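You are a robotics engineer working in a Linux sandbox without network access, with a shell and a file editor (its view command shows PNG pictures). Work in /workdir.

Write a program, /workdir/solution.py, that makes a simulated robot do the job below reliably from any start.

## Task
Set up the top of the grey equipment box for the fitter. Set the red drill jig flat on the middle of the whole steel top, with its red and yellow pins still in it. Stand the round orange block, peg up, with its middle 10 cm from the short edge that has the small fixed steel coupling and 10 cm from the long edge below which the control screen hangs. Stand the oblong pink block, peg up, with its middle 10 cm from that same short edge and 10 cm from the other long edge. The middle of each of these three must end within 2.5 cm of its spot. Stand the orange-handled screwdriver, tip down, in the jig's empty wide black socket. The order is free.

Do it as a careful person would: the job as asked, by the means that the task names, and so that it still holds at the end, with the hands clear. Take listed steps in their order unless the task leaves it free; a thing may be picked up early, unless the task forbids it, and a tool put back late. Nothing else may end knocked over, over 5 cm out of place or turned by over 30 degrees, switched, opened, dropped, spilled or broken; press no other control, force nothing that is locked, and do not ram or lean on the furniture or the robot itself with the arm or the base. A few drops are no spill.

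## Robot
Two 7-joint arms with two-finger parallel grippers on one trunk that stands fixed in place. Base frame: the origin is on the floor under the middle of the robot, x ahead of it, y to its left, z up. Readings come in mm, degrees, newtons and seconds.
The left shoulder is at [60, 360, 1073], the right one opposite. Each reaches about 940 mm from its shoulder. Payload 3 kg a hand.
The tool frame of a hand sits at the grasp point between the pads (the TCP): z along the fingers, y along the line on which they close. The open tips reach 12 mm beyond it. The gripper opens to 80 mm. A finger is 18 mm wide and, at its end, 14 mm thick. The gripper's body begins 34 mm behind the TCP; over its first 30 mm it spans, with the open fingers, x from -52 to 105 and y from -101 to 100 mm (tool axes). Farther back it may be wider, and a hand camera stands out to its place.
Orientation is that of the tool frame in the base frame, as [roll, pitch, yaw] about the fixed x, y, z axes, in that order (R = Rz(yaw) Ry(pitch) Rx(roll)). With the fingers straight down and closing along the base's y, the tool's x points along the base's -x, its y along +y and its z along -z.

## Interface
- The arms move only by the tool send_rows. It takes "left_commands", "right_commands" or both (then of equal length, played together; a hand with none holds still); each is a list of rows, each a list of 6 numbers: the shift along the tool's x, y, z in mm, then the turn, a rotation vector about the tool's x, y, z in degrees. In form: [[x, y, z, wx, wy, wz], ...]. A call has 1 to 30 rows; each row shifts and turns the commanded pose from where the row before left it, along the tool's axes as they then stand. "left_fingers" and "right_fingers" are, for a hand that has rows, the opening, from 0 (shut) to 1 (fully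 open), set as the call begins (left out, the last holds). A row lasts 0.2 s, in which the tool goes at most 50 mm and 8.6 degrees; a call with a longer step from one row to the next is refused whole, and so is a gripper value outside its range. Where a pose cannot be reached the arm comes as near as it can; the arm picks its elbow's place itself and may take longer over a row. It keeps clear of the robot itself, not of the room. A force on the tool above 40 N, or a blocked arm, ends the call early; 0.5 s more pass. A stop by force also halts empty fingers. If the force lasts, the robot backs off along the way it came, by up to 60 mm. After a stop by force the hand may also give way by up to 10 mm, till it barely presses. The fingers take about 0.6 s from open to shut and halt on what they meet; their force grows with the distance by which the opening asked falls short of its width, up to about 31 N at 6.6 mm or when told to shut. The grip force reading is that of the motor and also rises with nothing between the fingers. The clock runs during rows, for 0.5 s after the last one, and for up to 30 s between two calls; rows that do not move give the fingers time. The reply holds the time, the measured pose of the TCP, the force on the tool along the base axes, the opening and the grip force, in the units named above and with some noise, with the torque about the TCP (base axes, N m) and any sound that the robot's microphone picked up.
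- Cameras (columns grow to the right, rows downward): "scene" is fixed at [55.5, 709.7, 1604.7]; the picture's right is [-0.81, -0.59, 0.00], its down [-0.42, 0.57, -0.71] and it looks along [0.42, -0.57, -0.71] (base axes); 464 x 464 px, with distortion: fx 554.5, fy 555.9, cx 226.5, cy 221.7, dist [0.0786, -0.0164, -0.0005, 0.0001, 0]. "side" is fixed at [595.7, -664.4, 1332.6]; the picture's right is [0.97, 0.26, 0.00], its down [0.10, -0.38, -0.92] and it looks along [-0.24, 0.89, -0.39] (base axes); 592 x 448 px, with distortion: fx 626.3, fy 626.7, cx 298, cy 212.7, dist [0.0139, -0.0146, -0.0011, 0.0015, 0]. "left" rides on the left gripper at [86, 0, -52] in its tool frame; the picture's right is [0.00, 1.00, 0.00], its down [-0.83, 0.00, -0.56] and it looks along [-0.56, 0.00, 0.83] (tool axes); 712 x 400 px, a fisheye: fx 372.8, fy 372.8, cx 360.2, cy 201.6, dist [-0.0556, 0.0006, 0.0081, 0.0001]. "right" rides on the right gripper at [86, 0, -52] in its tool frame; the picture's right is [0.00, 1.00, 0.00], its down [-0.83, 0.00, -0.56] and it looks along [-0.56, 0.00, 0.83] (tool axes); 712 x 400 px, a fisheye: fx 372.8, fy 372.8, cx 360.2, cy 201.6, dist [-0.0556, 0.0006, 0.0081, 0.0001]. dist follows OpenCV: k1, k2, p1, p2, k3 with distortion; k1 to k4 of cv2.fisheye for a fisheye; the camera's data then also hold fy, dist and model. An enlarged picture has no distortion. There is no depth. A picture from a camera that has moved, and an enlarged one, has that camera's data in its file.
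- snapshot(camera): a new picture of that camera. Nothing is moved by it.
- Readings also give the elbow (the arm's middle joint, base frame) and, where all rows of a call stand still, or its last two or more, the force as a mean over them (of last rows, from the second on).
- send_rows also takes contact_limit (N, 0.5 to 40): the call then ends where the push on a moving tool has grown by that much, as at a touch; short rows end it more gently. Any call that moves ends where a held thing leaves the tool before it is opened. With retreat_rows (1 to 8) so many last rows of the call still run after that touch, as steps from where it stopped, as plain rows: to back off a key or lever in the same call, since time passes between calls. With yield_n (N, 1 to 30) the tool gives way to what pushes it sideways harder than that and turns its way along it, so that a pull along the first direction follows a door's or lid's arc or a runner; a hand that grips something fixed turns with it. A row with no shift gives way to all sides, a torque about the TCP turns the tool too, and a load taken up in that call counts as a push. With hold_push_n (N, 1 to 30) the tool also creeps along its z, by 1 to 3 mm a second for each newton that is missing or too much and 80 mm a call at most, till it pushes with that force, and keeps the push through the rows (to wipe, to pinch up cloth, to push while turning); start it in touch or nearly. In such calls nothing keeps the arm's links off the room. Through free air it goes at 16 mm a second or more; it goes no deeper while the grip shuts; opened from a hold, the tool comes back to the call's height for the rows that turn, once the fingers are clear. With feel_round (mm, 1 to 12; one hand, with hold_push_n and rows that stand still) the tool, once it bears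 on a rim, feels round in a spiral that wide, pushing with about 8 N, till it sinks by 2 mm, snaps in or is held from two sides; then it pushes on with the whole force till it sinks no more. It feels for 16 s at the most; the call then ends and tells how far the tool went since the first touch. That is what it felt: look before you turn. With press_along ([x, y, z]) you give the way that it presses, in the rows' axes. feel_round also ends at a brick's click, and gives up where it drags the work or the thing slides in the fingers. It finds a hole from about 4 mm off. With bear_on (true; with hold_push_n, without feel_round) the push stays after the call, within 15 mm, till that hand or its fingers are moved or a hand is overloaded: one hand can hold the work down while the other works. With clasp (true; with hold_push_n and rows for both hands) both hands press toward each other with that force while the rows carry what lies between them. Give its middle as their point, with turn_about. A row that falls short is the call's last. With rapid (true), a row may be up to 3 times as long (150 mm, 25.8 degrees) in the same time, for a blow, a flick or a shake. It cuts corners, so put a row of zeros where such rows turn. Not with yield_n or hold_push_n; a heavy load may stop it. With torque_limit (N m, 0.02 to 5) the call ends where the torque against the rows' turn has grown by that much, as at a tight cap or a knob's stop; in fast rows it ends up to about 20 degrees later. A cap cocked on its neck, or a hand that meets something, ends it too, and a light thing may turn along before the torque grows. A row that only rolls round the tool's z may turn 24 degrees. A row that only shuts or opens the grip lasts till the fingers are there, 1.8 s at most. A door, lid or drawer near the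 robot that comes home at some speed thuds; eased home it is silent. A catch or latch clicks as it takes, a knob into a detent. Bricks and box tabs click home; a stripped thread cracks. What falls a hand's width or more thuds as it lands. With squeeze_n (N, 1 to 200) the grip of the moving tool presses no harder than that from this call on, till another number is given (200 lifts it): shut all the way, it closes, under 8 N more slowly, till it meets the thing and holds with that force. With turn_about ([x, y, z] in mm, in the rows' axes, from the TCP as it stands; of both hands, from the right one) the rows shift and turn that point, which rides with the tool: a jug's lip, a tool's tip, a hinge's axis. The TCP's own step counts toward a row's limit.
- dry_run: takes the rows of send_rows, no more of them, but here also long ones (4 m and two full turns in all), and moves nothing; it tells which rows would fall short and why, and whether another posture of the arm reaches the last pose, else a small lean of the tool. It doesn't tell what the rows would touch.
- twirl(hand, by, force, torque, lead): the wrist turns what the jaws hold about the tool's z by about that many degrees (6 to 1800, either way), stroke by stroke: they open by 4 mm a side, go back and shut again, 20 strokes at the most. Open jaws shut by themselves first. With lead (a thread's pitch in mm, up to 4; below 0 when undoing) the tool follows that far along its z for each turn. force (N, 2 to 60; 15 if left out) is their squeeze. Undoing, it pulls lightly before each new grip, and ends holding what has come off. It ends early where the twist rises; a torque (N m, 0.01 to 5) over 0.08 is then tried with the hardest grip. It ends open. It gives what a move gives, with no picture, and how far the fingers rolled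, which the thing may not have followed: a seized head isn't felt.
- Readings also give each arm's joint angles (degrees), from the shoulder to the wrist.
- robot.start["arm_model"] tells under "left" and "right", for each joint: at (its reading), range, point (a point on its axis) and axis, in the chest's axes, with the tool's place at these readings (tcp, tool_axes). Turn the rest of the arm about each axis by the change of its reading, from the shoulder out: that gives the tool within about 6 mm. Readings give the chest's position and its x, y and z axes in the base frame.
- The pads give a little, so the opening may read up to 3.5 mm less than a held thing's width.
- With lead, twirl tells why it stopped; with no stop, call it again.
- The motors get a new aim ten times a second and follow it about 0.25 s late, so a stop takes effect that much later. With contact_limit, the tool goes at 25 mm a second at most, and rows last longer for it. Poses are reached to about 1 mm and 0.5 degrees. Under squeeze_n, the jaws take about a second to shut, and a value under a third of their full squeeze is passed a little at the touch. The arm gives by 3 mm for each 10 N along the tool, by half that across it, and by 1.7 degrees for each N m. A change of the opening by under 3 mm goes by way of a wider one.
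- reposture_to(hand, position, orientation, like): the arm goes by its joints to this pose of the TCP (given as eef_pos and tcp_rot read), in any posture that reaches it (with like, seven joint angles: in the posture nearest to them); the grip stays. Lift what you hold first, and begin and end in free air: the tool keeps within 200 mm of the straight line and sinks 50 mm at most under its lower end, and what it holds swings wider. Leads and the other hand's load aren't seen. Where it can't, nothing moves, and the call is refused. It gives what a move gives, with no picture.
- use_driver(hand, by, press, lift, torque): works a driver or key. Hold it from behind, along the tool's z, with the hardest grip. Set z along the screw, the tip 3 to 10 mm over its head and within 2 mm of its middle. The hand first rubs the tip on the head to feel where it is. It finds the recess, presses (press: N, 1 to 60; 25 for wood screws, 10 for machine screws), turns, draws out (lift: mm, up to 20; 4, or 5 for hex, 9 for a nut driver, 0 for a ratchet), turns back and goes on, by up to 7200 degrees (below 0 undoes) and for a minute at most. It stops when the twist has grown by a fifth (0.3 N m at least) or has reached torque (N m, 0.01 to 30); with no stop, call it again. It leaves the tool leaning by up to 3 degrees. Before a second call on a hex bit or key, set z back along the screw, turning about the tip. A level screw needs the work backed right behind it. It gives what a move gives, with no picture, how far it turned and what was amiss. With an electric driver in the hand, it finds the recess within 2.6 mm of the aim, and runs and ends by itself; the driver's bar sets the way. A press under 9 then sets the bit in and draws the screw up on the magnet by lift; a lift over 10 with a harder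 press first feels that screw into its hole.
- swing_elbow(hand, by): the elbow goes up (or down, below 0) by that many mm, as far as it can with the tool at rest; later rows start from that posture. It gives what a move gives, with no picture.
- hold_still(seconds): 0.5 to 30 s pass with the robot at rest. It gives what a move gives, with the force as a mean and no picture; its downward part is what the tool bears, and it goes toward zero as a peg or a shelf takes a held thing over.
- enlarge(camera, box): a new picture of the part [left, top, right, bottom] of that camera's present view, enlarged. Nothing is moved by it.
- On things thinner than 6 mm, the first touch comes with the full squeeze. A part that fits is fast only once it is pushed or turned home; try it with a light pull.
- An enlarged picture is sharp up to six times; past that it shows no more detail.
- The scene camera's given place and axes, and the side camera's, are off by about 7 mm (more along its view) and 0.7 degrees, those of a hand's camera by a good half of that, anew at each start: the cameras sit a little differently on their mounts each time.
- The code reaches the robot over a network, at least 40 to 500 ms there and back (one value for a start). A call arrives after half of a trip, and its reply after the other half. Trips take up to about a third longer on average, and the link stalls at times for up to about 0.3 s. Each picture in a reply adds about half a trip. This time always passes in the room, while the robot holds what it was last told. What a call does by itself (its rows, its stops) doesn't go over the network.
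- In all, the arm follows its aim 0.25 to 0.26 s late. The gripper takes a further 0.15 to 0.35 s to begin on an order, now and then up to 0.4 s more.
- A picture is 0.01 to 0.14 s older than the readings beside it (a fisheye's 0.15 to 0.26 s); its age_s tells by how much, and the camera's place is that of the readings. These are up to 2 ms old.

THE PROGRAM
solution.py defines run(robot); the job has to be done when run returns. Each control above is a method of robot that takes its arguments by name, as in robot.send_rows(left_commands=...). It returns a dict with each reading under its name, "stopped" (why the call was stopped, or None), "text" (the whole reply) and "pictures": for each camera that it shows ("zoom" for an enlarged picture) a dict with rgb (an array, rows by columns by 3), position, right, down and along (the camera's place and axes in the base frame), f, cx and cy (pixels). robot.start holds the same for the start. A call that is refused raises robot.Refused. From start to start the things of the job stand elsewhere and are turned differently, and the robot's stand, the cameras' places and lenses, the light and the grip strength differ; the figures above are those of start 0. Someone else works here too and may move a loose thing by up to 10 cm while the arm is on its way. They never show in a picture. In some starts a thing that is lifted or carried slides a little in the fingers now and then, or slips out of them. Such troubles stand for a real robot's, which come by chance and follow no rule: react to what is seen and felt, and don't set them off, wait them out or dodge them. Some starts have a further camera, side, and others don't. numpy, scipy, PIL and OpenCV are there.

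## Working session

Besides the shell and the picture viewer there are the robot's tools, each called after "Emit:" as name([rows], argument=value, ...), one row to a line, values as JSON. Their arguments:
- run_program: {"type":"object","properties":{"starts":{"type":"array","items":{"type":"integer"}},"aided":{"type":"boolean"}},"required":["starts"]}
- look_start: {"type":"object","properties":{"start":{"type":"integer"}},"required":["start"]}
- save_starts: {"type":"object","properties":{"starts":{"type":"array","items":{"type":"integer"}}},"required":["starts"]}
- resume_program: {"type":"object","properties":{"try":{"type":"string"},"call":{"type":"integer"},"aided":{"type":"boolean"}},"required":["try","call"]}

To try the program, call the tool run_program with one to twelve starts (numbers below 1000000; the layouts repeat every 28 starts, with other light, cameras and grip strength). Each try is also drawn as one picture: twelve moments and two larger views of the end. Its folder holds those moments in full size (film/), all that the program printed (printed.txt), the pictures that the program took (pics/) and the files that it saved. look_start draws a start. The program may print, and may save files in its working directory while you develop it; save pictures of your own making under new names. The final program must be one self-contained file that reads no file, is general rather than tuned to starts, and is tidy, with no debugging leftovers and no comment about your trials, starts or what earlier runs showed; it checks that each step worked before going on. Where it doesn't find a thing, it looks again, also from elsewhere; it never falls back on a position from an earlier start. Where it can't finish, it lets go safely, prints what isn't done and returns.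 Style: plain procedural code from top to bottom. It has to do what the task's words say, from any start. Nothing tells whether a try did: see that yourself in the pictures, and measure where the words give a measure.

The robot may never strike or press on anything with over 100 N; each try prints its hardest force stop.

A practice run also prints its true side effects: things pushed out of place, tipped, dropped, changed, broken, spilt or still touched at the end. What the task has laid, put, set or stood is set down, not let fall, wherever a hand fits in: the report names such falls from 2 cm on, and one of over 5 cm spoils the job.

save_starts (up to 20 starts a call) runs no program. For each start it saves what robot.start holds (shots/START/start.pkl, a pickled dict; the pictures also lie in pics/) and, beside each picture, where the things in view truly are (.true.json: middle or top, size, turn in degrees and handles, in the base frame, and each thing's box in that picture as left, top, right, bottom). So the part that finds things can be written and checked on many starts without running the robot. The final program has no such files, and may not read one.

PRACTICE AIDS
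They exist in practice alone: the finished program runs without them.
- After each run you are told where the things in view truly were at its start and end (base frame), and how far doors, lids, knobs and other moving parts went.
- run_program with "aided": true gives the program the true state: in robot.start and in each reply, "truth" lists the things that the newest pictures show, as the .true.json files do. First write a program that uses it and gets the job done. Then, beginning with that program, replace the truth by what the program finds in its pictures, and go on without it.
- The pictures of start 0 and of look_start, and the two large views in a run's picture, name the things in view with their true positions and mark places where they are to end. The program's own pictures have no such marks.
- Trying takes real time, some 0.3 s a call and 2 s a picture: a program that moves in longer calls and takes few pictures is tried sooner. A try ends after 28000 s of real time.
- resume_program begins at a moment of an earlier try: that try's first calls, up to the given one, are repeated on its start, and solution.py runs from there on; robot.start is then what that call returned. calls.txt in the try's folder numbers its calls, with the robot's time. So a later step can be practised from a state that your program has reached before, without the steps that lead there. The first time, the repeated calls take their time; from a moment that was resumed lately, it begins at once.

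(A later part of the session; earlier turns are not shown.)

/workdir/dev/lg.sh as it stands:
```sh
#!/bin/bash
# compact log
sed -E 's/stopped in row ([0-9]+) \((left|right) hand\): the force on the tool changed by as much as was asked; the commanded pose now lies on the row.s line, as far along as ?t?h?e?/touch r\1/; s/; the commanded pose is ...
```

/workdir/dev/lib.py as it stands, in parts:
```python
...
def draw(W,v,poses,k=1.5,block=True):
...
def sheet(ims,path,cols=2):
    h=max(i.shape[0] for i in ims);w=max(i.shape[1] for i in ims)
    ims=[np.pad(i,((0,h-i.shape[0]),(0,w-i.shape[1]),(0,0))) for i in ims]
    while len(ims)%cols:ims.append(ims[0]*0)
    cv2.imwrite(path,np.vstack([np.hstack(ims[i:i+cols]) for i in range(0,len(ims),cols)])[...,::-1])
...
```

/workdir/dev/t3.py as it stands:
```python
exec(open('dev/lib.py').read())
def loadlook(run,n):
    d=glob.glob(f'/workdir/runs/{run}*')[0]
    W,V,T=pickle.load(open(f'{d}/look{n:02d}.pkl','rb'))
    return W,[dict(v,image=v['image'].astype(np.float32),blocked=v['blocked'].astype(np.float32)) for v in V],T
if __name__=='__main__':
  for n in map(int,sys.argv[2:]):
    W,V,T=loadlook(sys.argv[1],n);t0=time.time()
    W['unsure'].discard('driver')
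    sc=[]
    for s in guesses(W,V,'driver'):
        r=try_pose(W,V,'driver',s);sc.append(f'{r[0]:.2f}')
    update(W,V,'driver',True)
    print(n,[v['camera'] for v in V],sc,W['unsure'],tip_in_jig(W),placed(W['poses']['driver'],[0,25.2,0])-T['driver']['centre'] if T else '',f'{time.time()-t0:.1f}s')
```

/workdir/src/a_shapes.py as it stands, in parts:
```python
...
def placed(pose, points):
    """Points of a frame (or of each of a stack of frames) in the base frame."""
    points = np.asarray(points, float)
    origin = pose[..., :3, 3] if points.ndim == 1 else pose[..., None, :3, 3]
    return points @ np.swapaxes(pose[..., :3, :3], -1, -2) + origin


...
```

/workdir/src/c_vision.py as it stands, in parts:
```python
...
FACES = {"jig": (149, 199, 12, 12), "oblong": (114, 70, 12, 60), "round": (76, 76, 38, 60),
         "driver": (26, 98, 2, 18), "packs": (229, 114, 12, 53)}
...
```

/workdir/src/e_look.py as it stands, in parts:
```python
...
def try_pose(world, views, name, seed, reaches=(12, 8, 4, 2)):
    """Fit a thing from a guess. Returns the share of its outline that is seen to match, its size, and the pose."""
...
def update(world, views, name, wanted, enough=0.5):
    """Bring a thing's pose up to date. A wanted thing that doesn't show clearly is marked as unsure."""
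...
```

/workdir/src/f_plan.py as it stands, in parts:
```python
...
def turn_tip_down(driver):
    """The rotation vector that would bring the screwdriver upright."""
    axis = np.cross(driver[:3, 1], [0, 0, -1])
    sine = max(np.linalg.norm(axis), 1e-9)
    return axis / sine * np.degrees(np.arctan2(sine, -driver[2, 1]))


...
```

Emit:
run_program(starts=[85,62,59,63,68,73,74,78], aided=true)

```text
start 85: the program ran to its end; ended at 220 s after 158 calls; force stops 0; side effects: none; picture: runs/014_start85/film.png
truly, at the start (base frame, mm): drill jig middle [664.0, 393.0, 887.0], turned 0.0 degrees; equipment box top top [554.0, 293.0, 866.0], turned 0.0 degrees; round locating nest middle [380.0, 613.0, 907.0], turned 0.0 degrees; oblong locating nest middle [719.0, 618.0, 907.0], turned 1.0 degrees; torque driver middle [404.0, 343.0, 879.0], turned 0.0 degrees; jig's bush socket top [664.0, 458.0, 867.0], turned 0.0 degrees; coupling dust cap middle [550.0, 38.0, 909.0], turned 0.0 degrees; sealed kit pack middle [545.0, 608.0, 906.0], turned 1.0 degrees; sealed kit pack middle [543.0, 608.0, 879.0], turned 0.0 degrees; pendant power switch middle [311.0, 403.0, 795.0], turned to 90.0 degrees (shut 0.0, open 90.0); yellow locating pin middle [664.0, 393.0, 911.0], turned 0.0 degrees; red locating pin middle [664.0, 328.0, 919.0], turned 0.0 degrees
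truly, at the end (base frame, mm): drill jig middle [555.0, 347.0, 887.0], turned 1.0 degrees; equipment box top top [554.0, 293.0, 866.0], turned 0.0 degrees; round locating nest middle [431.0, 102.0, 907.0], turned 0.0 degrees; oblong locating nest middle [679.0, 102.0, 907.0], turned 1.0 degrees; torque driver middle [558.0, 410.0, 951.0], turned -40.0 degrees; jig's bush socket top [554.0, 412.0, 867.0], turned 1.0 degrees; sealed kit pack middle [545.0, 608.0, 906.0], turned 1.0 degrees; sealed kit pack middle [543.0, 608.0, 879.0], turned 0.0 degrees; yellow locating pin middle [555.0, 347.0, 911.0], turned 1.0 degrees
truly, parts that move: pendant power switch turns from 0 (shut) to 90 (open) degrees: 90 at the start, 90 to 90 on the way, 90 at the end; pendant stop button slides from 0 (shut) to 5 (open) mm: 0 at the start, 0 to 0 on the way, 0 at the end; emergency stop button slides from 0 (shut) to 6 (open) mm: 0 at the start, 0 to 0 on the way, 0 at the end; equipment box isolator turns from 0 (shut) to 90 (open) degrees: 90 at the start, 90 to 90 on the way, 90 at the end; antenna turns from 0 (shut) to 180 (open) degrees: 0 at the start, 0 to 0 on the way, 0 at the end; blue reset button slides from 0 (shut) to 3 (open) mm: -0 at the start, -0 to -0 on the way, -0 at the end; equipment box door turns from 0 (shut) to 110 (open) degrees: 0 at the start, 0 to 0 on the way, 0 at the end
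Done: all four things are in their places.

start 62: the program ran to its end; ended at 329 s after 207 calls; force stops 0; side effects: none; picture: runs/014_start62/film.png
truly, at the start (base frame, mm): drill jig middle [664.0, 367.0, 887.0], turned 0.0 degrees; equipment box top top [554.0, 267.0, 866.0], turned 0.0 degrees; round locating nest middle [380.0, 587.0, 907.0], turned 0.0 degrees; oblong locating nest middle [719.0, 592.0, 907.0], turned 1.0 degrees; torque driver middle [404.0, 317.0, 879.0], turned 0.0 degrees; jig's bush socket top [664.0, 432.0, 867.0], turned 0.0 degrees; coupling dust cap middle [550.0, 12.0, 909.0], turned 0.0 degrees; sealed kit pack middle [545.0, 582.0, 906.0], turned 1.0 degrees; red locating pin middle [664.0, 302.0, 919.0], turned 0.0 degrees; pendant power switch middle [311.0, 377.0, 795.0], turned to 90.0 degrees (shut 0.0, open 90.0); sealed kit pack middle [543.0, 582.0, 879.0], turned 0.0 degrees; yellow locating pin middle [664.0, 367.0, 911.0], turned 0.0 degrees
truly, at the end (base frame, mm): drill jig middle [554.0, 319.0, 887.0], turned -1.0 degrees; equipment box top top [554.0, 267.0, 866.0], turned 0.0 degrees; round locating nest middle [428.0, 74.0, 907.0], turned 0.0 degrees; oblong locating nest middle [679.0, 74.0, 907.0], turned 1.0 degrees; torque driver middle [556.0, 372.0, 949.0], turned -21.0 degrees; jig's bush socket top [554.0, 384.0, 867.0], turned -1.0 degrees; sealed kit pack middle [545.0, 582.0, 906.0], turned 1.0 degrees; sealed kit pack middle [543.0, 582.0, 879.0], turned 0.0 degrees
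truly, parts that move: pendant power switch turns from 0 (shut) to 90 (open) degrees: 90 at the start, 90 to 90 on the way, 90 at the end; pendant stop button slides from 0 (shut) to 5 (open) mm: 0 at the start, 0 to 0 on the way, 0 at the end; equipment box isolator turns from 0 (shut) to 90 (open) degrees: 90 at the start, 90 to 90 on the way, 90 at the end; antenna turns from 0 (shut) to 180 (open) degrees: 0 at the start, 0 to 0 on the way, 0 at the end; emergency stop button slides from 0 (shut) to 6 (open) mm: 0 at the start, 0 to 0 on the way, 0 at the end; blue reset button slides from 0 (shut) to 3 (open) mm: -0 at the start, -0 to -0 on the way, -0 at the end; equipment box door turns from 0 (shut) to 110 (open) degrees: 0 at the start, 0 to 0 on the way, 0 at the end
Done: all four things are in their places.

start 59: the program ran to its end; ended at 275 s after 162 calls; force stops 0; side effects: none; picture: runs/014_start59/film.png
truly, at the start (base frame, mm): drill jig middle [614.0, 66.0, 887.0], turned 0.0 degrees; equipment box top top [504.0, -34.0, 866.0], turned 0.0 degrees; round locating nest middle [330.0, 286.0, 907.0], turned 0.0 degrees; oblong locating nest middle [669.0, 291.0, 907.0], turned 1.0 degrees; torque driver middle [354.0, 16.0, 879.0], turned 0.0 degrees; jig's bush socket top [614.0, 131.0, 867.0], turned 0.0 degrees; coupling dust cap middle [500.0, -289.0, 909.0], turned 0.0 degrees; sealed kit pack middle [495.0, 281.0, 906.0], turned 1.0 degrees; sealed kit pack middle [493.0, 281.0, 879.0], turned 0.0 degrees; yellow locating pin middle [614.0, 66.0, 911.0], turned 0.0 degrees; red locating pin middle [614.0, 1.0, 919.0], turned 0.0 degrees; emergency stop button middle [637.0, -351.0, 749.0], slid to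 0.0 (shut 0.0, open 6.0)
truly, at the end (base frame, mm): drill jig middle [510.0, 17.0, 887.0], turned -1.0 degrees; equipment box top top [504.0, -34.0, 866.0], turned 0.0 degrees; round locating nest middle [378.0, -227.0, 907.0], turned 0.0 degrees; oblong locating nest middle [632.0, -226.0, 907.0], turned 1.0 degrees; torque driver middle [512.0, 83.0, 951.0], turned -42.0 degrees; jig's bush socket top [512.0, 82.0, 867.0], turned -1.0 degrees; coupling dust cap middle [500.0, -289.0, 909.0], turned 0.0 degrees; sealed kit pack middle [495.0, 281.0, 906.0], turned 1.0 degrees; sealed kit pack middle [493.0, 281.0, 879.0], turned 0.0 degrees
truly, parts that move: emergency stop button slides from 0 (shut) to 6 (open) mm: 0 at the start, 0 to 0 on the way, 0 at the end; pendant power switch turns from 0 (shut) to 90 (open) degrees: 90 at the start, 90 to 90 on the way, 90 at the end; pendant stop button slides from 0 (shut) to 5 (open) mm: 0 at the start, 0 to 0 on the way, 0 at the end; equipment box isolator turns from 0 (shut) to 90 (open) degrees: 90 at the start, 90 to 90 on the way, 90 at the end; equipment box door turns from 0 (shut) to 110 (open) degrees: 0 at the start, 0 to 0 on the way, 0 at the end; antenna turns from 0 (shut) to 180 (open) degrees: 0 at the start, 0 to 0 on the way, 0 at the end; blue reset button slides from 0 (shut) to 3 (open) mm: -0 at the start, -0 to -0 on the way, -0 at the end
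Done: all four things are in their places.

start 63: the program ran to its end; ended at 339 s after 198 calls; force stops 0; side effects: none; picture: runs/014_start63/film.png
truly, at the start (base frame, mm): drill jig middle [599.0, 140.0, 887.0], turned 0.0 degrees; equipment box top top [489.0, 40.0, 866.0], turned 0.0 degrees; round locating nest middle [315.0, 360.0, 907.0], turned 0.0 degrees; oblong locating nest middle [654.0, 365.0, 907.0], turned 1.0 degrees; torque driver middle [339.0, 90.0, 879.0], turned 0.0 degrees; jig's bush socket top [599.0, 205.0, 867.0], turned 0.0 degrees; coupling dust cap middle [485.0, -215.0, 909.0], turned 0.0 degrees; sealed kit pack middle [480.0, 355.0, 906.0], turned 1.0 degrees; sealed kit pack middle [478.0, 355.0, 879.0], turned 0.0 degrees; red locating pin middle [599.0, 75.0, 919.0], turned 0.0 degrees; yellow locating pin middle [599.0, 140.0, 911.0], turned 0.0 degrees; emergency stop button middle [622.0, -277.0, 749.0], slid to 0.0 (shut 0.0, open 6.0)
truly, at the end (base frame, mm): drill jig middle [492.0, 87.0, 887.0], turned -1.0 degrees; equipment box top top [489.0, 40.0, 866.0], turned 0.0 degrees; round locating nest middle [365.0, -156.0, 907.0], turned 0.0 degrees; oblong locating nest middle [613.0, -155.0, 907.0], turned 1.0 degrees; torque driver middle [494.0, 154.0, 951.0], turned 84.0 degrees; jig's bush socket top [494.0, 152.0, 867.0], turned -1.0 degrees; coupling dust cap middle [485.0, -215.0, 909.0], turned 0.0 degrees; sealed kit pack middle [480.0, 355.0, 906.0], turned 1.0 degrees; sealed kit pack middle [478.0, 355.0, 879.0], turned 0.0 degrees
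truly, parts that move: emergency stop button slides from 0 (shut) to 6 (open) mm: 0 at the start, 0 to 0 on the way, 0 at the end; pendant power switch turns from 0 (shut) to 90 (open) degrees: 90 at the start, 90 to 90 on the way, 90 at the end; pendant stop button slides from 0 (shut) to 5 (open) mm: 0 at the start, 0 to 0 on the way, 0 at the end; antenna turns from 0 (shut) to 180 (open) degrees: 0 at the start, 0 to 0 on the way, 0 at the end; equipment box isolator turns from 0 (shut) to 90 (open) degrees: 90 at the start, 90 to 90 on the way, 90 at the end; equipment box door turns from 0 (shut) to 110 (open) degrees: 0 at the start, 0 to 0 on the way, 0 at the end
Done: all four things are in their places.

start 68: the program ran to its end; ended at 317 s after 179 calls; force stops 0; side effects: none; picture: runs/014_start68/film.png
truly, at the start (base frame, mm): drill jig middle [664.0, 266.0, 887.0], turned 0.0 degrees; equipment box top top [554.0, 166.0, 866.0], turned 0.0 degrees; round locating nest middle [380.0, 486.0, 907.0], turned 0.0 degrees; oblong locating nest middle [719.0, 491.0, 907.0], turned 1.0 degrees; torque driver middle [404.0, 216.0, 879.0], turned 0.0 degrees; jig's bush socket top [664.0, 331.0, 867.0], turned 0.0 degrees; coupling dust cap middle [550.0, -89.0, 909.0], turned 0.0 degrees; sealed kit pack middle [545.0, 481.0, 906.0], turned 1.0 degrees; red locating pin middle [664.0, 201.0, 919.0], turned 0.0 degrees; sealed kit pack middle [543.0, 481.0, 879.0], turned 0.0 degrees; yellow locating pin middle [664.0, 266.0, 911.0], turned 0.0 degrees; pendant power switch middle [311.0, 276.0, 795.0], turned to 90.0 degrees (shut 0.0, open 90.0)
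truly, at the end (base frame, mm): drill jig middle [556.0, 213.0, 887.0], turned 0.0 degrees; equipment box top top [554.0, 166.0, 866.0], turned 0.0 degrees; round locating nest middle [427.0, -31.0, 907.0], turned 0.0 degrees; oblong locating nest middle [680.0, -31.0, 907.0], turned 1.0 degrees; torque driver middle [558.0, 277.0, 951.0], turned -80.0 degrees; jig's bush socket top [556.0, 278.0, 867.0], turned 0.0 degrees; sealed kit pack middle [545.0, 481.0, 906.0], turned 1.0 degrees; sealed kit pack middle [543.0, 481.0, 879.0], turned 0.0 degrees
truly, parts that move: pendant power switch turns from 0 (shut) to 90 (open) degrees: 90 at the start, 90 to 90 on the way, 90 at the end; equipment box isolator turns from 0 (shut) to 90 (open) degrees: 90 at the start, 90 to 90 on the way, 90 at the end; pendant stop button slides from 0 (shut) to 5 (open) mm: 0 at the start, 0 to 0 on the way, 0 at the end; emergency stop button slides from 0 (shut) to 6 (open) mm: 0 at the start, 0 to 0 on the way, 0 at the end; antenna turns from 0 (shut) to 180 (open) degrees: 0 at the start, 0 to 0 on the way, 0 at the end; blue reset button slides from 0 (shut) to 3 (open) mm: -0 at the start, -0 to -0 on the way, -0 at the end; equipment box door turns from 0 (shut) to 110 (open) degrees: 0 at the start, 0 to 0 on the way, 0 at the end
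Done: all four things are in their places.

start 73: the program ran to its end; ended at 303 s after 193 calls; force stops 0; side effects: none; picture: runs/014_start73/film.png
truly, at the start (base frame, mm): drill jig middle [714.0, -17.0, 887.0], turned 0.0 degrees; equipment box top top [604.0, -117.0, 866.0], turned 0.0 degrees; round locating nest middle [430.0, 203.0, 907.0], turned 0.0 degrees; oblong locating nest middle [769.0, 208.0, 907.0], turned 1.0 degrees; torque driver middle [454.0, -67.0, 879.0], turned 0.0 degrees; jig's bush socket top [714.0, 48.0, 867.0], turned 0.0 degrees; sealed kit pack middle [595.0, 198.0, 906.0], turned 1.0 degrees; sealed kit pack middle [593.0, 198.0, 879.0], turned 0.0 degrees; coupling dust cap middle [600.0, -372.0, 909.0], turned 0.0 degrees; red locating pin middle [714.0, -82.0, 919.0], turned 0.0 degrees; yellow locating pin middle [714.0, -17.0, 911.0], turned 0.0 degrees; pendant stop button middle [361.0, -187.0, 803.0], slid to 0.0 (shut 0.0, open 5.0); pendant power switch middle [361.0, -7.0, 795.0], turned to 90.0 degrees (shut 0.0, open 90.0)
truly, at the end (base frame, mm): drill jig middle [603.0, -62.0, 887.0], turned 0.0 degrees; equipment box top top [604.0, -117.0, 866.0], turned 0.0 degrees; round locating nest middle [481.0, -306.0, 907.0], turned 0.0 degrees; oblong locating nest middle [729.0, -306.0, 907.0], turned -14.0 degrees; torque driver middle [603.0, 10.0, 951.0], turned 0.0 degrees; jig's bush socket top [603.0, 3.0, 867.0], turned 0.0 degrees; coupling dust cap middle [600.0, -372.0, 909.0], turned 0.0 degrees; sealed kit pack middle [595.0, 198.0, 906.0], turned 1.0 degrees
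truly, parts that move: pendant stop button slides from 0 (shut) to 5 (open) mm: 0 at the start, 0 to 0 on the way, 0 at the end; pendant power switch turns from 0 (shut) to 90 (open) degrees: 90 at the start, 90 to 90 on the way, 90 at the end; antenna turns from 0 (shut) to 180 (open) degrees: 0 at the start, 0 to 0 on the way, 0 at the end; emergency stop button slides from 0 (shut) to 6 (open) mm: 0 at the start, 0 to 0 on the way, 0 at the end; blue reset button slides from 0 (shut) to 3 (open) mm: -0 at the start, -0 to -0 on the way, -0 at the end; equipment box isolator turns from 0 (shut) to 90 (open) degrees: 90 at the start, 90 to 90 on the way, 90 at the end; equipment box door turns from 0 (shut) to 110 (open) degrees: 0 at the start, 0 to 0 on the way, 0 at the end
Done: all four things are in their places.

start 74: the program ran to its end; ended at 394 s after 277 calls; force stops 0; side effects: none; picture: runs/014_start74/film.png
truly, at the start (base frame, mm): drill jig middle [799.0, 140.0, 887.0], turned 0.0 degrees; equipment box top top [689.0, 40.0, 866.0], turned 0.0 degrees; round locating nest middle [515.0, 360.0, 907.0], turned 0.0 degrees; oblong locating nest middle [854.0, 365.0, 907.0], turned 1.0 degrees; torque driver middle [539.0, 90.0, 879.0], turned 0.0 degrees; jig's bush socket top [799.0, 205.0, 867.0], turned 0.0 degrees; sealed kit pack middle [680.0, 355.0, 906.0], turned 1.0 degrees; coupling dust cap middle [685.0, -215.0, 909.0], turned 0.0 degrees; sealed kit pack middle [678.0, 355.0, 879.0], turned 0.0 degrees; pendant stop button middle [446.0, -30.0, 803.0], slid to 0.0 (shut 0.0, open 5.0); red locating pin middle [799.0, 75.0, 919.0], turned 0.0 degrees; yellow locating pin middle [799.0, 140.0, 911.0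], turned 0.0 degrees; pendant power switch middle [446.0, 150.0, 795.0], turned to 90.0 degrees (shut 0.0, open 90.0)
truly, at the end (base frame, mm): drill jig middle [689.0, 89.0, 887.0], turned 0.0 degrees; equipment box top top [689.0, 40.0, 866.0], turned 0.0 degrees; round locating nest middle [563.0, -155.0, 907.0], turned 0.0 degrees; oblong locating nest middle [815.0, -155.0, 907.0], turned -29.0 degrees; torque driver middle [689.0, 154.0, 951.0], turned 0.0 degrees; jig's bush socket top [689.0, 154.0, 867.0], turned 0.0 degrees
truly, parts that move: pendant stop button slides from 0 (shut) to 5 (open) mm: 0 at the start, 0 to 0 on the way, 0 at the end; pendant power switch turns from 0 (shut) to 90 (open) degrees: 90 at the start, 90 to 90 on the way, 90 at the end; antenna turns from 0 (shut) to 180 (open) degrees: 0 at the start, 0 to 0 on the way, 0 at the end; emergency stop button slides from 0 (shut) to 6 (open) mm: 0 at the start, 0 to 0 on the way, 0 at the end; blue reset button slides from 0 (shut) to 3 (open) mm: -0 at the start, -0 to -0 on the way, -0 at the end; equipment box door turns from 0 (shut) to 110 (open) degrees: 0 at the start, 0 to 0 on the way, 0 at the end
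Done: all four things are in their places.

start 78: the program ran to its end; ended at 235 s after 152 calls; force stops 0; side effects: none; picture: runs/014_start78/film.png
truly, at the start (base frame, mm): drill jig middle [694.0, 140.0, 887.0], turned 0.0 degrees; equipment box top top [584.0, 40.0, 866.0], turned 0.0 degrees; round locating nest middle [410.0, 360.0, 907.0], turned 0.0 degrees; oblong locating nest middle [749.0, 365.0, 907.0], turned 1.0 degrees; torque driver middle [434.0, 90.0, 879.0], turned 0.0 degrees; jig's bush socket top [694.0, 205.0, 867.0], turned 0.0 degrees; coupling dust cap middle [580.0, -215.0, 909.0], turned 0.0 degrees; sealed kit pack middle [575.0, 355.0, 906.0], turned 1.0 degrees; sealed kit pack middle [573.0, 355.0, 879.0], turned 0.0 degrees; red locating pin middle [694.0, 75.0, 919.0], turned 0.0 degrees; yellow locating pin middle [694.0, 140.0, 911.0], turned 0.0 degrees; pendant power switch middle [341.0, 150.0, 795.0], turned to 90.0 degrees (shut 0.0, open 90.0)
truly, at the end (base frame, mm): drill jig middle [587.0, 86.0, 887.0], turned -4.0 degrees; equipment box top top [584.0, 40.0, 866.0], turned 0.0 degrees; round locating nest middle [461.0, -156.0, 907.0], turned 5.0 degrees; oblong locating nest middle [711.0, -159.0, 907.0], turned -29.0 degrees; torque driver middle [590.0, 152.0, 951.0], turned -38.0 degrees; jig's bush socket top [592.0, 151.0, 867.0], turned -4.0 degrees; coupling dust cap middle [580.0, -215.0, 909.0], turned 0.0 degrees; sealed kit pack middle [575.0, 355.0, 906.0], turned 1.0 degrees
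truly, parts that move: pendant power switch turns from 0 (shut) to 90 (open) degrees: 90 at the start, 90 to 90 on the way, 90 at the end; pendant stop button slides from 0 (shut) to 5 (open) mm: 0 at the start, 0 to 0 on the way, 0 at the end; antenna turns from 0 (shut) to 180 (open) degrees: 0 at the start, 0 to 0 on the way, 0 at the end; emergency stop button slides from 0 (shut) to 6 (open) mm: 0 at the start, 0 to 0 on the way, 0 at the end; blue reset button slides from 0 (shut) to 3 (open) mm: -0 at the start, -0 to -0 on the way, -0 at the end; equipment box isolator turns from 0 (shut) to 90 (open) degrees: 90 at the start, 90 to 90 on the way, 90 at the end; equipment box door turns from 0 (shut) to 110 (open) degrees: 0 at the start, 0 to 0 on the way, 0 at the end
Done: all four things are in their places.
```

```bash
cd /workdir; cat > dev/an.sh <<'EOF'
#!/bin/bash
# only the unusual lines of the logs of a run
for d in runs/$1*; do echo "== $d $(grep -c PLAN $d/log.txt) plans; $(head -1 $d/log.txt | grep -oE 'height [0-9.]+')"; dev/lg.sh ${d#runs/} 400 | grep -E "False|gave up|NO PLAN|FAILED|left the tool|passed its limit|blocked|sound|None|\?|Traceback|survey False" | sed -E 's/ \| .*//' | cut -c1-${2:-150}; done
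EOF
chmod +x dev/an.sh; dev/an.sh 014; wc -l /tmp/t4a.txt; grep -E "FAIL|Error" /tmp/t4a.txt | sed -E 's/ turn-?0//g; s/ lift9//g; s/ len[0-9]+//g; s/ z[0-9]+//g; s/ t0//g' | cut -c1-420; grep -cE "lift(51|68|100)" /tmp/t4a.txt
```

```text
== runs/014_start59 4 plans; height 866.3
== runs/014_start62 4 plans; height 865.6
[246s/365] seat False
== runs/014_start63 7 plans; height 866.7
[263s/374] pick gave up
[268s/385] pick gave up
== runs/014_start68 5 plans; height 867.0
[232s/336] stop right stopped in row 24 (right hand): the held thing left the tool[402. 190. 1014.3] [-0.2, 0.9, 0.2] [0.02, 0.0, -0.03] 0.1
== runs/014_start73 6 plans; height 864.1
[194s/307] pick gave up
== runs/014_start74 10 plans; height 863.2
[234s/351] reach False [-0.5 -1.1 -93.7] [-0.2 0. 0.1]
[234s/351] pick gave up
[245s/368] pick gave up
[245s/368] plan_stand None
== runs/014_start78 4 plans; height 866.9
== runs/014_start85 4 plans; height 866.5
121 /tmp/t4a.txt
5
```

```bash
cd /workdir; f(){ dev/lg.sh $1 400 | awk -F'[[s]' -v a=$2 -v b=$3 '$2>=a && $2<=b' | sed -E 's/ \| .*(driver\?? \[[^]]*\]( tilt[0-9]+)?).*/ | \1/' | cut -c1-190; }; echo 62; f 014_start62 205 330; echo 63; f 014_start63 190 290;  echo 74; f 014_start74 215 330
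```

```text
62
[214s/309] reach True [-0.8 -0.4 -0.8] [-0. 0.1 0. ]
[216s/311] fingers left 0 -> 29.7 27.0 [0.2, 0.1, 0.5]
[217s/315] look 17 ['driver'] True jig:0.52/11 oblong:0.00/0 round:0.00/0 driver:0.91/109 packs:0.00/0 | driver [-0.1 1.5 -0.4]
[217s/316] plan_stand 20
[224s/337] look 18 ['driver'] True jig:0.70/185 oblong:0.09/1 round:0.84/88 driver:0.73/366>0.73/370 packs:0.16/22 | driver [-3.2 -1.9 2.2] tilt90
[224s/337] tip [-151. -95.4 63.1] 1.1174454045105389
[224s/337] plan_stand 6
[235s/356] look 19 ['driver'] True jig:0.85/367 oblong:0.70/73 round:0.59/84>0.59/84 driver:0.73/348>0.74/363 packs:0.34/168>0.41/159 | driver [-3.3 0.7 1.2] tilt90
[235s/356] tip [-3.4 -1.6 59.2] 2.6728085919196554
[244s/363] stop left touch r7 [558.8 388.4 1015.5] [0.1, -0.3, -0.1] [0.0, 0.02, -0.02] 29.7
[246s/365] seat False
[247s/377] look 20 ['driver'] True jig:0.81/425 oblong:0.71/75 round:0.56/84>0.56/84 driver:0.72/344>0.74/361 packs:0.34/171>0.43/162 | driver [-3. 0.1 1.3] tilt87
[247s/377] tip [-0.2 1.3 59.1] 0.09346809699335361
[263s/393] stop left touch r5 [559.5 386.6 981.1] [0.5, -0.2, -0.1] [0.0, -0.02, 0.01] 29.7
[264s/407] look 21 ['driver'] True jig:0.69/500 oblong:0.90/86 round:0.71/60 driver:0.79/232>0.81/229 packs:0.38/162>0.38/162 | driver [-2.9 -0.8 2.3] tilt87
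[264s/407] tip [-0.5 0.1 9.1] 0.20283401314992175
[276s/417] stop left touch r6 [561.5 385.9 981. ] [0.2, -0.3, -0.1] [-0.02, -0.06, -0.04] 29.7
[278s/431] look 22 ['driver'] True jig:0.71/518 oblong:0.90/92 round:0.71/58 driver:0.78/226>0.80/244 packs:0.41/158>0.41/158 | driver [-3.1 -1.3 2.5] tilt87
[278s/431] tip [2. -2.7 9.4] 1.332544103491221
[289s/442] stop left touch r5 [559.9 389. 981.1] [1.1, 0.1, -0.3] [-0.04, -0.04, -0.03] 29.7
[296s/451] stop left touch r6 [557.1 388.7 980.9] [-0.5, -0.5, -0.3] [-0.03, 0.0, -0.01] 29.7
[302s/458] stop left touch r6 [555.1 385.4 981. ] [0.0, 0.4, -0.3] [-0.03, 0.05, 0.03] 29.7
[309s/466] stop left touch r10 [557.2 384.5 973.8] [-0.3, -0.3, -0.1] [-0.01, -0.03, 0.0] 29.7
[309s/466] seat True
[310s/468] fingers left 53.7 -> 53.6 0.1 [-1.3, 0.4, 0.5]
[321s/487] look 23 ('round', 'jig', 'oblong', 'driver') True jig:0.76/236>0.76/236 oblong:0.71/125>0.71/125 round:0.71/94>0.71/94 driver:0.58/189>0.67/183 packs:0.68/307 | driver [-0.7 0.6 0
[321s/487] tip [-2.9 6.5 0.5] 12.87544775365197
[327s/494] END
63
[196s/294] look 16 ['oblong'] True jig:0.87/69 oblong:0.85/155 round:0.77/34 driver:0.76/48 packs:0.79/42 | driver [0.2 -1.5 0.7]
[209s/306] reach True [-0. 0.5 -0.6] [-0.3 -0. -0. ]
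[212s/309] fingers left 0 -> 69.8 21.8 [1.0, 1.0, 0.6]
[222s/328] stop left touch r3 [615.6 -155.7 924.6] [0.5, 0.1, 0.6] [0.1, 0.01, 0.02] 69.8
[224s/330] fingers left 80.0 -> 80.2 0.1 [-0.1, -0.6, -0.1]
[228s/337] look 17 ['oblong'] True jig:0.88/76 oblong:0.94/190 round:0.78/35 driver:0.74/48 packs:0.53/41 | driver [0.2 -1.5 0.7]
[228s/340] plan_stand 24
[228s/340] PLAN driver right h90 t20 at[339.3 65.2 884.8] c24 az-10 lev20 camUP
[244s/355] look 18 ['driver'] True jig:0.94/216 oblong:0.49/27 round:0.14/4 driver:0.92/212 packs:0.86/122 | driver [0.7 -1.6 0.7]
[256s/366] reach True [0.3 0.3 0.4] [0. -0. 0.4]
[258s/369] fingers right 0 -> 21.9 22.4 [0.3, 0.3, -0.1]
[260s/371] fingers right 45.9 -> 45.8 0.0 [-0.1, 0.4, -0.2]
[263s/374] pick gave up
[263s/376] plan_stand 24
[263s/376] PLAN driver right h90 t20 at[339.7 65. 884.8] c24 az-10 lev20 camUP
[268s/385] look 19 ['driver'] True jig:0.93/218 oblong:0.49/27 round:0.13/5 driver:0.39/227>0.92/214 packs:0.83/122 | driver [0.7 -0.8 0.7]
[268s/385] pick gave up
[268s/388] plan_stand 22
[268s/388] PLAN driver right h93 t27 at[336.7 129.5 884.7] c22 az-7 lev27 camUP
[275s/397] look 20 ['driver'] True jig:0.91/142 oblong:0.49/27 round:0.00/0 driver:0.95/211 packs:0.86/144 | driver [0.8 -2. 0.7]
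[287s/406] reach True [0. 0.3 0.2] [-0.1 0.1 -0. ]
[288s/407] fingers right 0 -> 29.6 22.0 [-0.6, -0.8, -0.7]
[290s/411] look 21 ['driver'] True jig:0.41/7 oblong:0.00/0 round:0.00/0 driver:0.91/185 packs:0.00/0 | driver [-2.5 -1.3 0.7]
[290s/411] plan_stand 13
74
[221s/340] look 18 ['driver'] True jig:0.96/252 oblong:0.78/36 round:0.77/34 driver:0.92/238 packs:0.00/0 | driver [1. 2. -2.8]
[232s/349] stop left touch r11 [538.3 67. 893.8] [-1.2, 0.0, 0.8] [-0.02, -0.08, -0.01] 44.2
[234s/351] reach False [-0.5 -1.1 -93.7] [-0.2 0. 0.1]
[234s/351] pick gave up
[234s/356] plan_stand 21
[234s/356] PLAN driver right h90 t27 at[540. 68.3 881.1] c21 az-20 lev27 camUP
[245s/368] look 19 ['driver'] True jig:0.94/208 oblong:0.64/18 round:0.14/4 driver:0.04/209>0.86/184 packs:0.88/101 | driver [0.1 1.2 -2.8]
[245s/368] pick gave up
[245s/368] plan_stand None
[245s/369] PLAN jig left h-45 t0 at[688.8 90. 906.8] c29 lift9 turn0 to[728.8 30. ]
[256s/380] look 20 ['jig'] True jig:0.97/357 oblong:0.78/36 round:0.70/69 driver:0.88/189 packs:0.52/11 | driver [0.8 0.3 -2.8]
[267s/389] reach True [0.5 -0.8 0.4] [-0.1 0.2 0. ]
[268s/391] fingers left 0 -> 27.0 43.8 [-1.1, 0.3, 0.3]
[271s/395] follow True left [-0.3 0.4 -4.5] [-0.1 0.2 0.1] [22.3, 44.7, 5.8, 73.9, -4.8, 61.4, -16.3] 
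[274s/400] stop left touch r12 [729.7 28. 909.4] [-1.3, -0.9, -6.5] [-0.03, -0.1, 0.16] 26.9
[276s/404] fingers left 50.9 -> 50.8 0.0 [0.0, 0.2, 0.8]
[279s/409] look 21 ['jig'] True jig:0.96/361 oblong:0.79/38 round:0.69/58 driver:0.89/112 packs:0.67/20 | driver [1.4 0.6 -2.8]
[279s/411] PLAN driver left h-90 t0 at[590.4 45.4 881.5] c13 lift9 turn0 to[550.4 -14.6]
[286s/419] look 22 ['driver'] True jig:0.93/223 oblong:0.82/45 round:0.65/39 driver:0.92/211 packs:0.00/0 | driver [0.9 0.5 -2.8]
[298s/429] reach True [-0.4 0.4 -0.5] [-0.2 -0.1 -0.1]
[299s/430] fingers left 0 -> 28.9 43.8 [0.0, 0.3, 0.1]
[304s/437] stop left touch r8 [550.1 -16.2 884.6] [0.7, -0.4, -1.3] [0.01, 0.01, 0.0] 28.9
[305s/438] fingers left 52.9 -> 52.9 0.1 [-1.1, -0.1, -0.6]
[308s/443] look 23 ['driver'] True jig:0.93/150 oblong:0.88/72 round:0.72/51 driver:0.88/216 packs:0.00/0 | driver [0.9 0.6 -2.8]
[308s/443] PLAN jig left h-45 t0 at[731.7 28.3 906.8] c21 lift9 turn0 to[688.7 90.2]
[315s/452] look 24 ['jig'] True jig:0.97/364 oblong:0.79/38 round:0.67/57 driver:0.88/106 packs:0.65/21 | driver [0.7 0.6 -2.8]
[324s/461] reach True [0.8 0.4 -1.8] [-0.1 -0.1 0. ]
[325s/464] fingers left 0 -> 27.0 44.1 [-1.2, -0.2, 0.6]
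[326s/465] follow True left [-0.8 -0.1 4.9] [0.4 -0.1 -0.1] [23.5, 45.7, 4.1, 73.3, -3.5, 60.9, -16.6] 
```

```bash
cd /workdir; export OMP_NUM_THREADS=1 OPENBLAS_NUM_THREADS=1; cat > /tmp/s.py <<'EOF'
exec(open('dev/t3.py').read().split("if __name__")[0])
W,V,T=loadlook('014_start62',19);print({k:v.round(1) for k,v in W['mounts'].items()},W['pad shifts']['left'][:3,3])
old=W['poses']['driver'];print(turn_tip_down(old),T['driver'])
for v in V:
    r=try_pose(W,[v],'driver',old,(8,4,2,1.5));print(v['camera'],v['image'].shape,r[:2],turn_tip_down(r[2]),placed(r[2],[0,25.2,0])-T['driver']['centre'])
for n in FACES:update(W,V,n,n=='driver')
print(turn_tip_down(W['poses']['driver']))
sheet([draw(W,v,W['poses'],min(760/v['image'].shape[1],500/v['image'].shape[0])) for v in V],'v/a.png')
EOF
python /tmp/s.py
```

```text
{'scene': array([ 4.1,  0.7,  6.4, -0.4,  0. , -0.6]), 'right': array([ 1.4,  0.5,  5.3, -0.1,  0.3,  0.3]), 'left': array([ 1.8, -3.1, -3.1,  0.1,  0. , -0.1]), 'side': array([ 6.4,  1.2, -1.1,  0.2, -0.1, -0. ])} [ 0.88  1.03 -0.04]
[ 0.16 -0.11  0.  ] {'name': 'torque driver', 'centre': [554.0, 388.0, 1009.0], 'size': [30.0, 170.0, 26.0], 'yaw': -40.0, 'tilt': 90, 'foot_top_z': [924.0, 1094.0]}
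scene (464, 464, 3) (np.float64(0.0), 1) [ 0.16 -0.11  0.  ] [-3.28 -0.93  1.64]
right (712, 712, 3) (np.float64(0.8823529411764706), 177) [ 3.21 -1.16  0.  ] [-3.22  1.43  0.98]
left (400, 712, 3) (np.float64(0.7586206896551724), 106) [-0.52 -1.23 -0.  ] [-0.02  0.99  0.1 ]
side (450, 592, 3) (np.float64(0.7538461538461538), 55) [-0.89 -0.52 -0.  ] [-1.05  0.57 -0.28]
[ 2.46 -1.02  0.  ]
```

View /workdir/v/a.png

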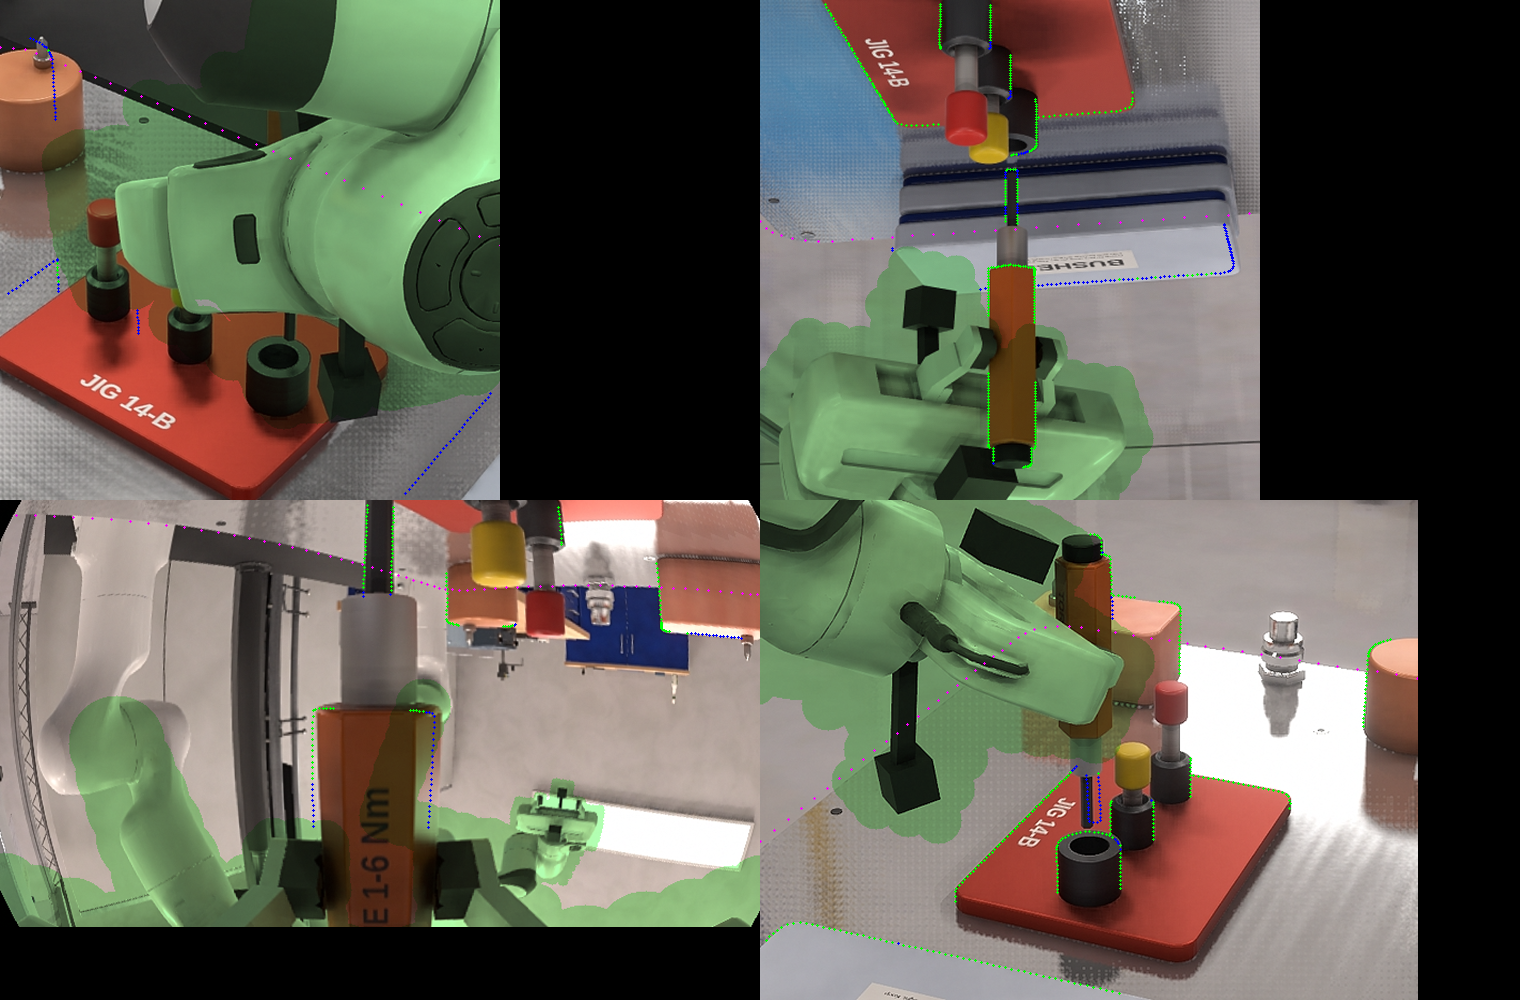

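```bash
cd /workdir; export OMP_NUM_THREADS=1 OPENBLAS_NUM_THREADS=1; cat > /tmp/s.py <<'EOF'
exec(open('dev/t3.py').read().split("if __name__")[0])
ims=[]
W10,_,_=loadlook('014_start62',10)
for n in (1,18,19,23):
    W,V,T=loadlook('014_start62',n)
    if n==1:W['poses']=W10['poses'];W['mounts']=W10['mounts'];W['top']=W10['top']
    for v in V:
        if v['camera']=='scene':
            print(n,{k:np.round(x,3) if k not in('model',) else x for k,x in v.items() if k in('position','right','down','along','f','fy','cx','cy','dist')})
            ims.append(draw(W,v,W['poses'],1.3))
sheet(ims,'v/a.png')
EOF
python /tmp/s.py; ls runs/014_start62/pics | grep -E "scene|zoom" | head -30
```

```text
1 {'position': array([1115.7,  770.7, 1485. ]), 'right': array([-0.6,  0.8,  0. ]), 'down': array([ 0.47,  0.36, -0.81]), 'along': array([-0.64, -0.48, -0.59]), 'f': np.float64(508.4), 'cx': np.float64(226.5), 'cy': np.float64(221.7), 'fy': np.float64(509.7), 'dist': array([ 0.08, -0.02, -0.  ,  0.  ,  0.  ])}
18 {'position': array([1115.7,  770.7, 1485. ]), 'right': array([-0.6,  0.8,  0. ]), 'down': array([ 0.47,  0.36, -0.81]), 'along': array([-0.64, -0.48, -0.59]), 'f': np.float64(1664.3), 'cx': np.float64(158.6), 'cy': np.float64(399.7)}
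19 {'position': array([1115.7,  770.7, 1485. ]), 'right': array([-0.6,  0.8,  0. ]), 'down': array([ 0.47,  0.36, -0.81]), 'along': array([-0.64, -0.48, -0.59]), 'f': np.float64(1416.0), 'cx': np.float64(184.9), 'cy': np.float64(224.2)}
23 {'position': array([1115.7,  770.7, 1485. ]), 'right': array([-0.6,  0.8,  0. ]), 'down': array([ 0.47,  0.36, -0.81]), 'along': array([-0.64, -0.48, -0.59]), 'f': np.float64(508.4), 'cx': np.float64(226.5), 'cy': np.float64(221.7), 'fy': np.float64(509.7), 'dist': array([ 0.08, -0.02, -0.  ,  0.  ,  0.  ])}
000_scene.json
000_scene.png
005_scene.json
005_scene.png
143_scene.json
143_scene.png
144_zoom.json
144_zoom.png
146_zoom.json
146_zoom.png
149_zoom.json
149_zoom.png
152_scene.json
152_scene.png
153_zoom.json
153_zoom.png
155_zoom.json
155_zoom.png
158_zoom.json
158_zoom.png
164_scene.json
164_scene.png
165_zoom.json
165_zoom.png
167_zoom.json
167_zoom.png
170_zoom.json
170_zoom.png
180_scene.json
180_scene.png
```

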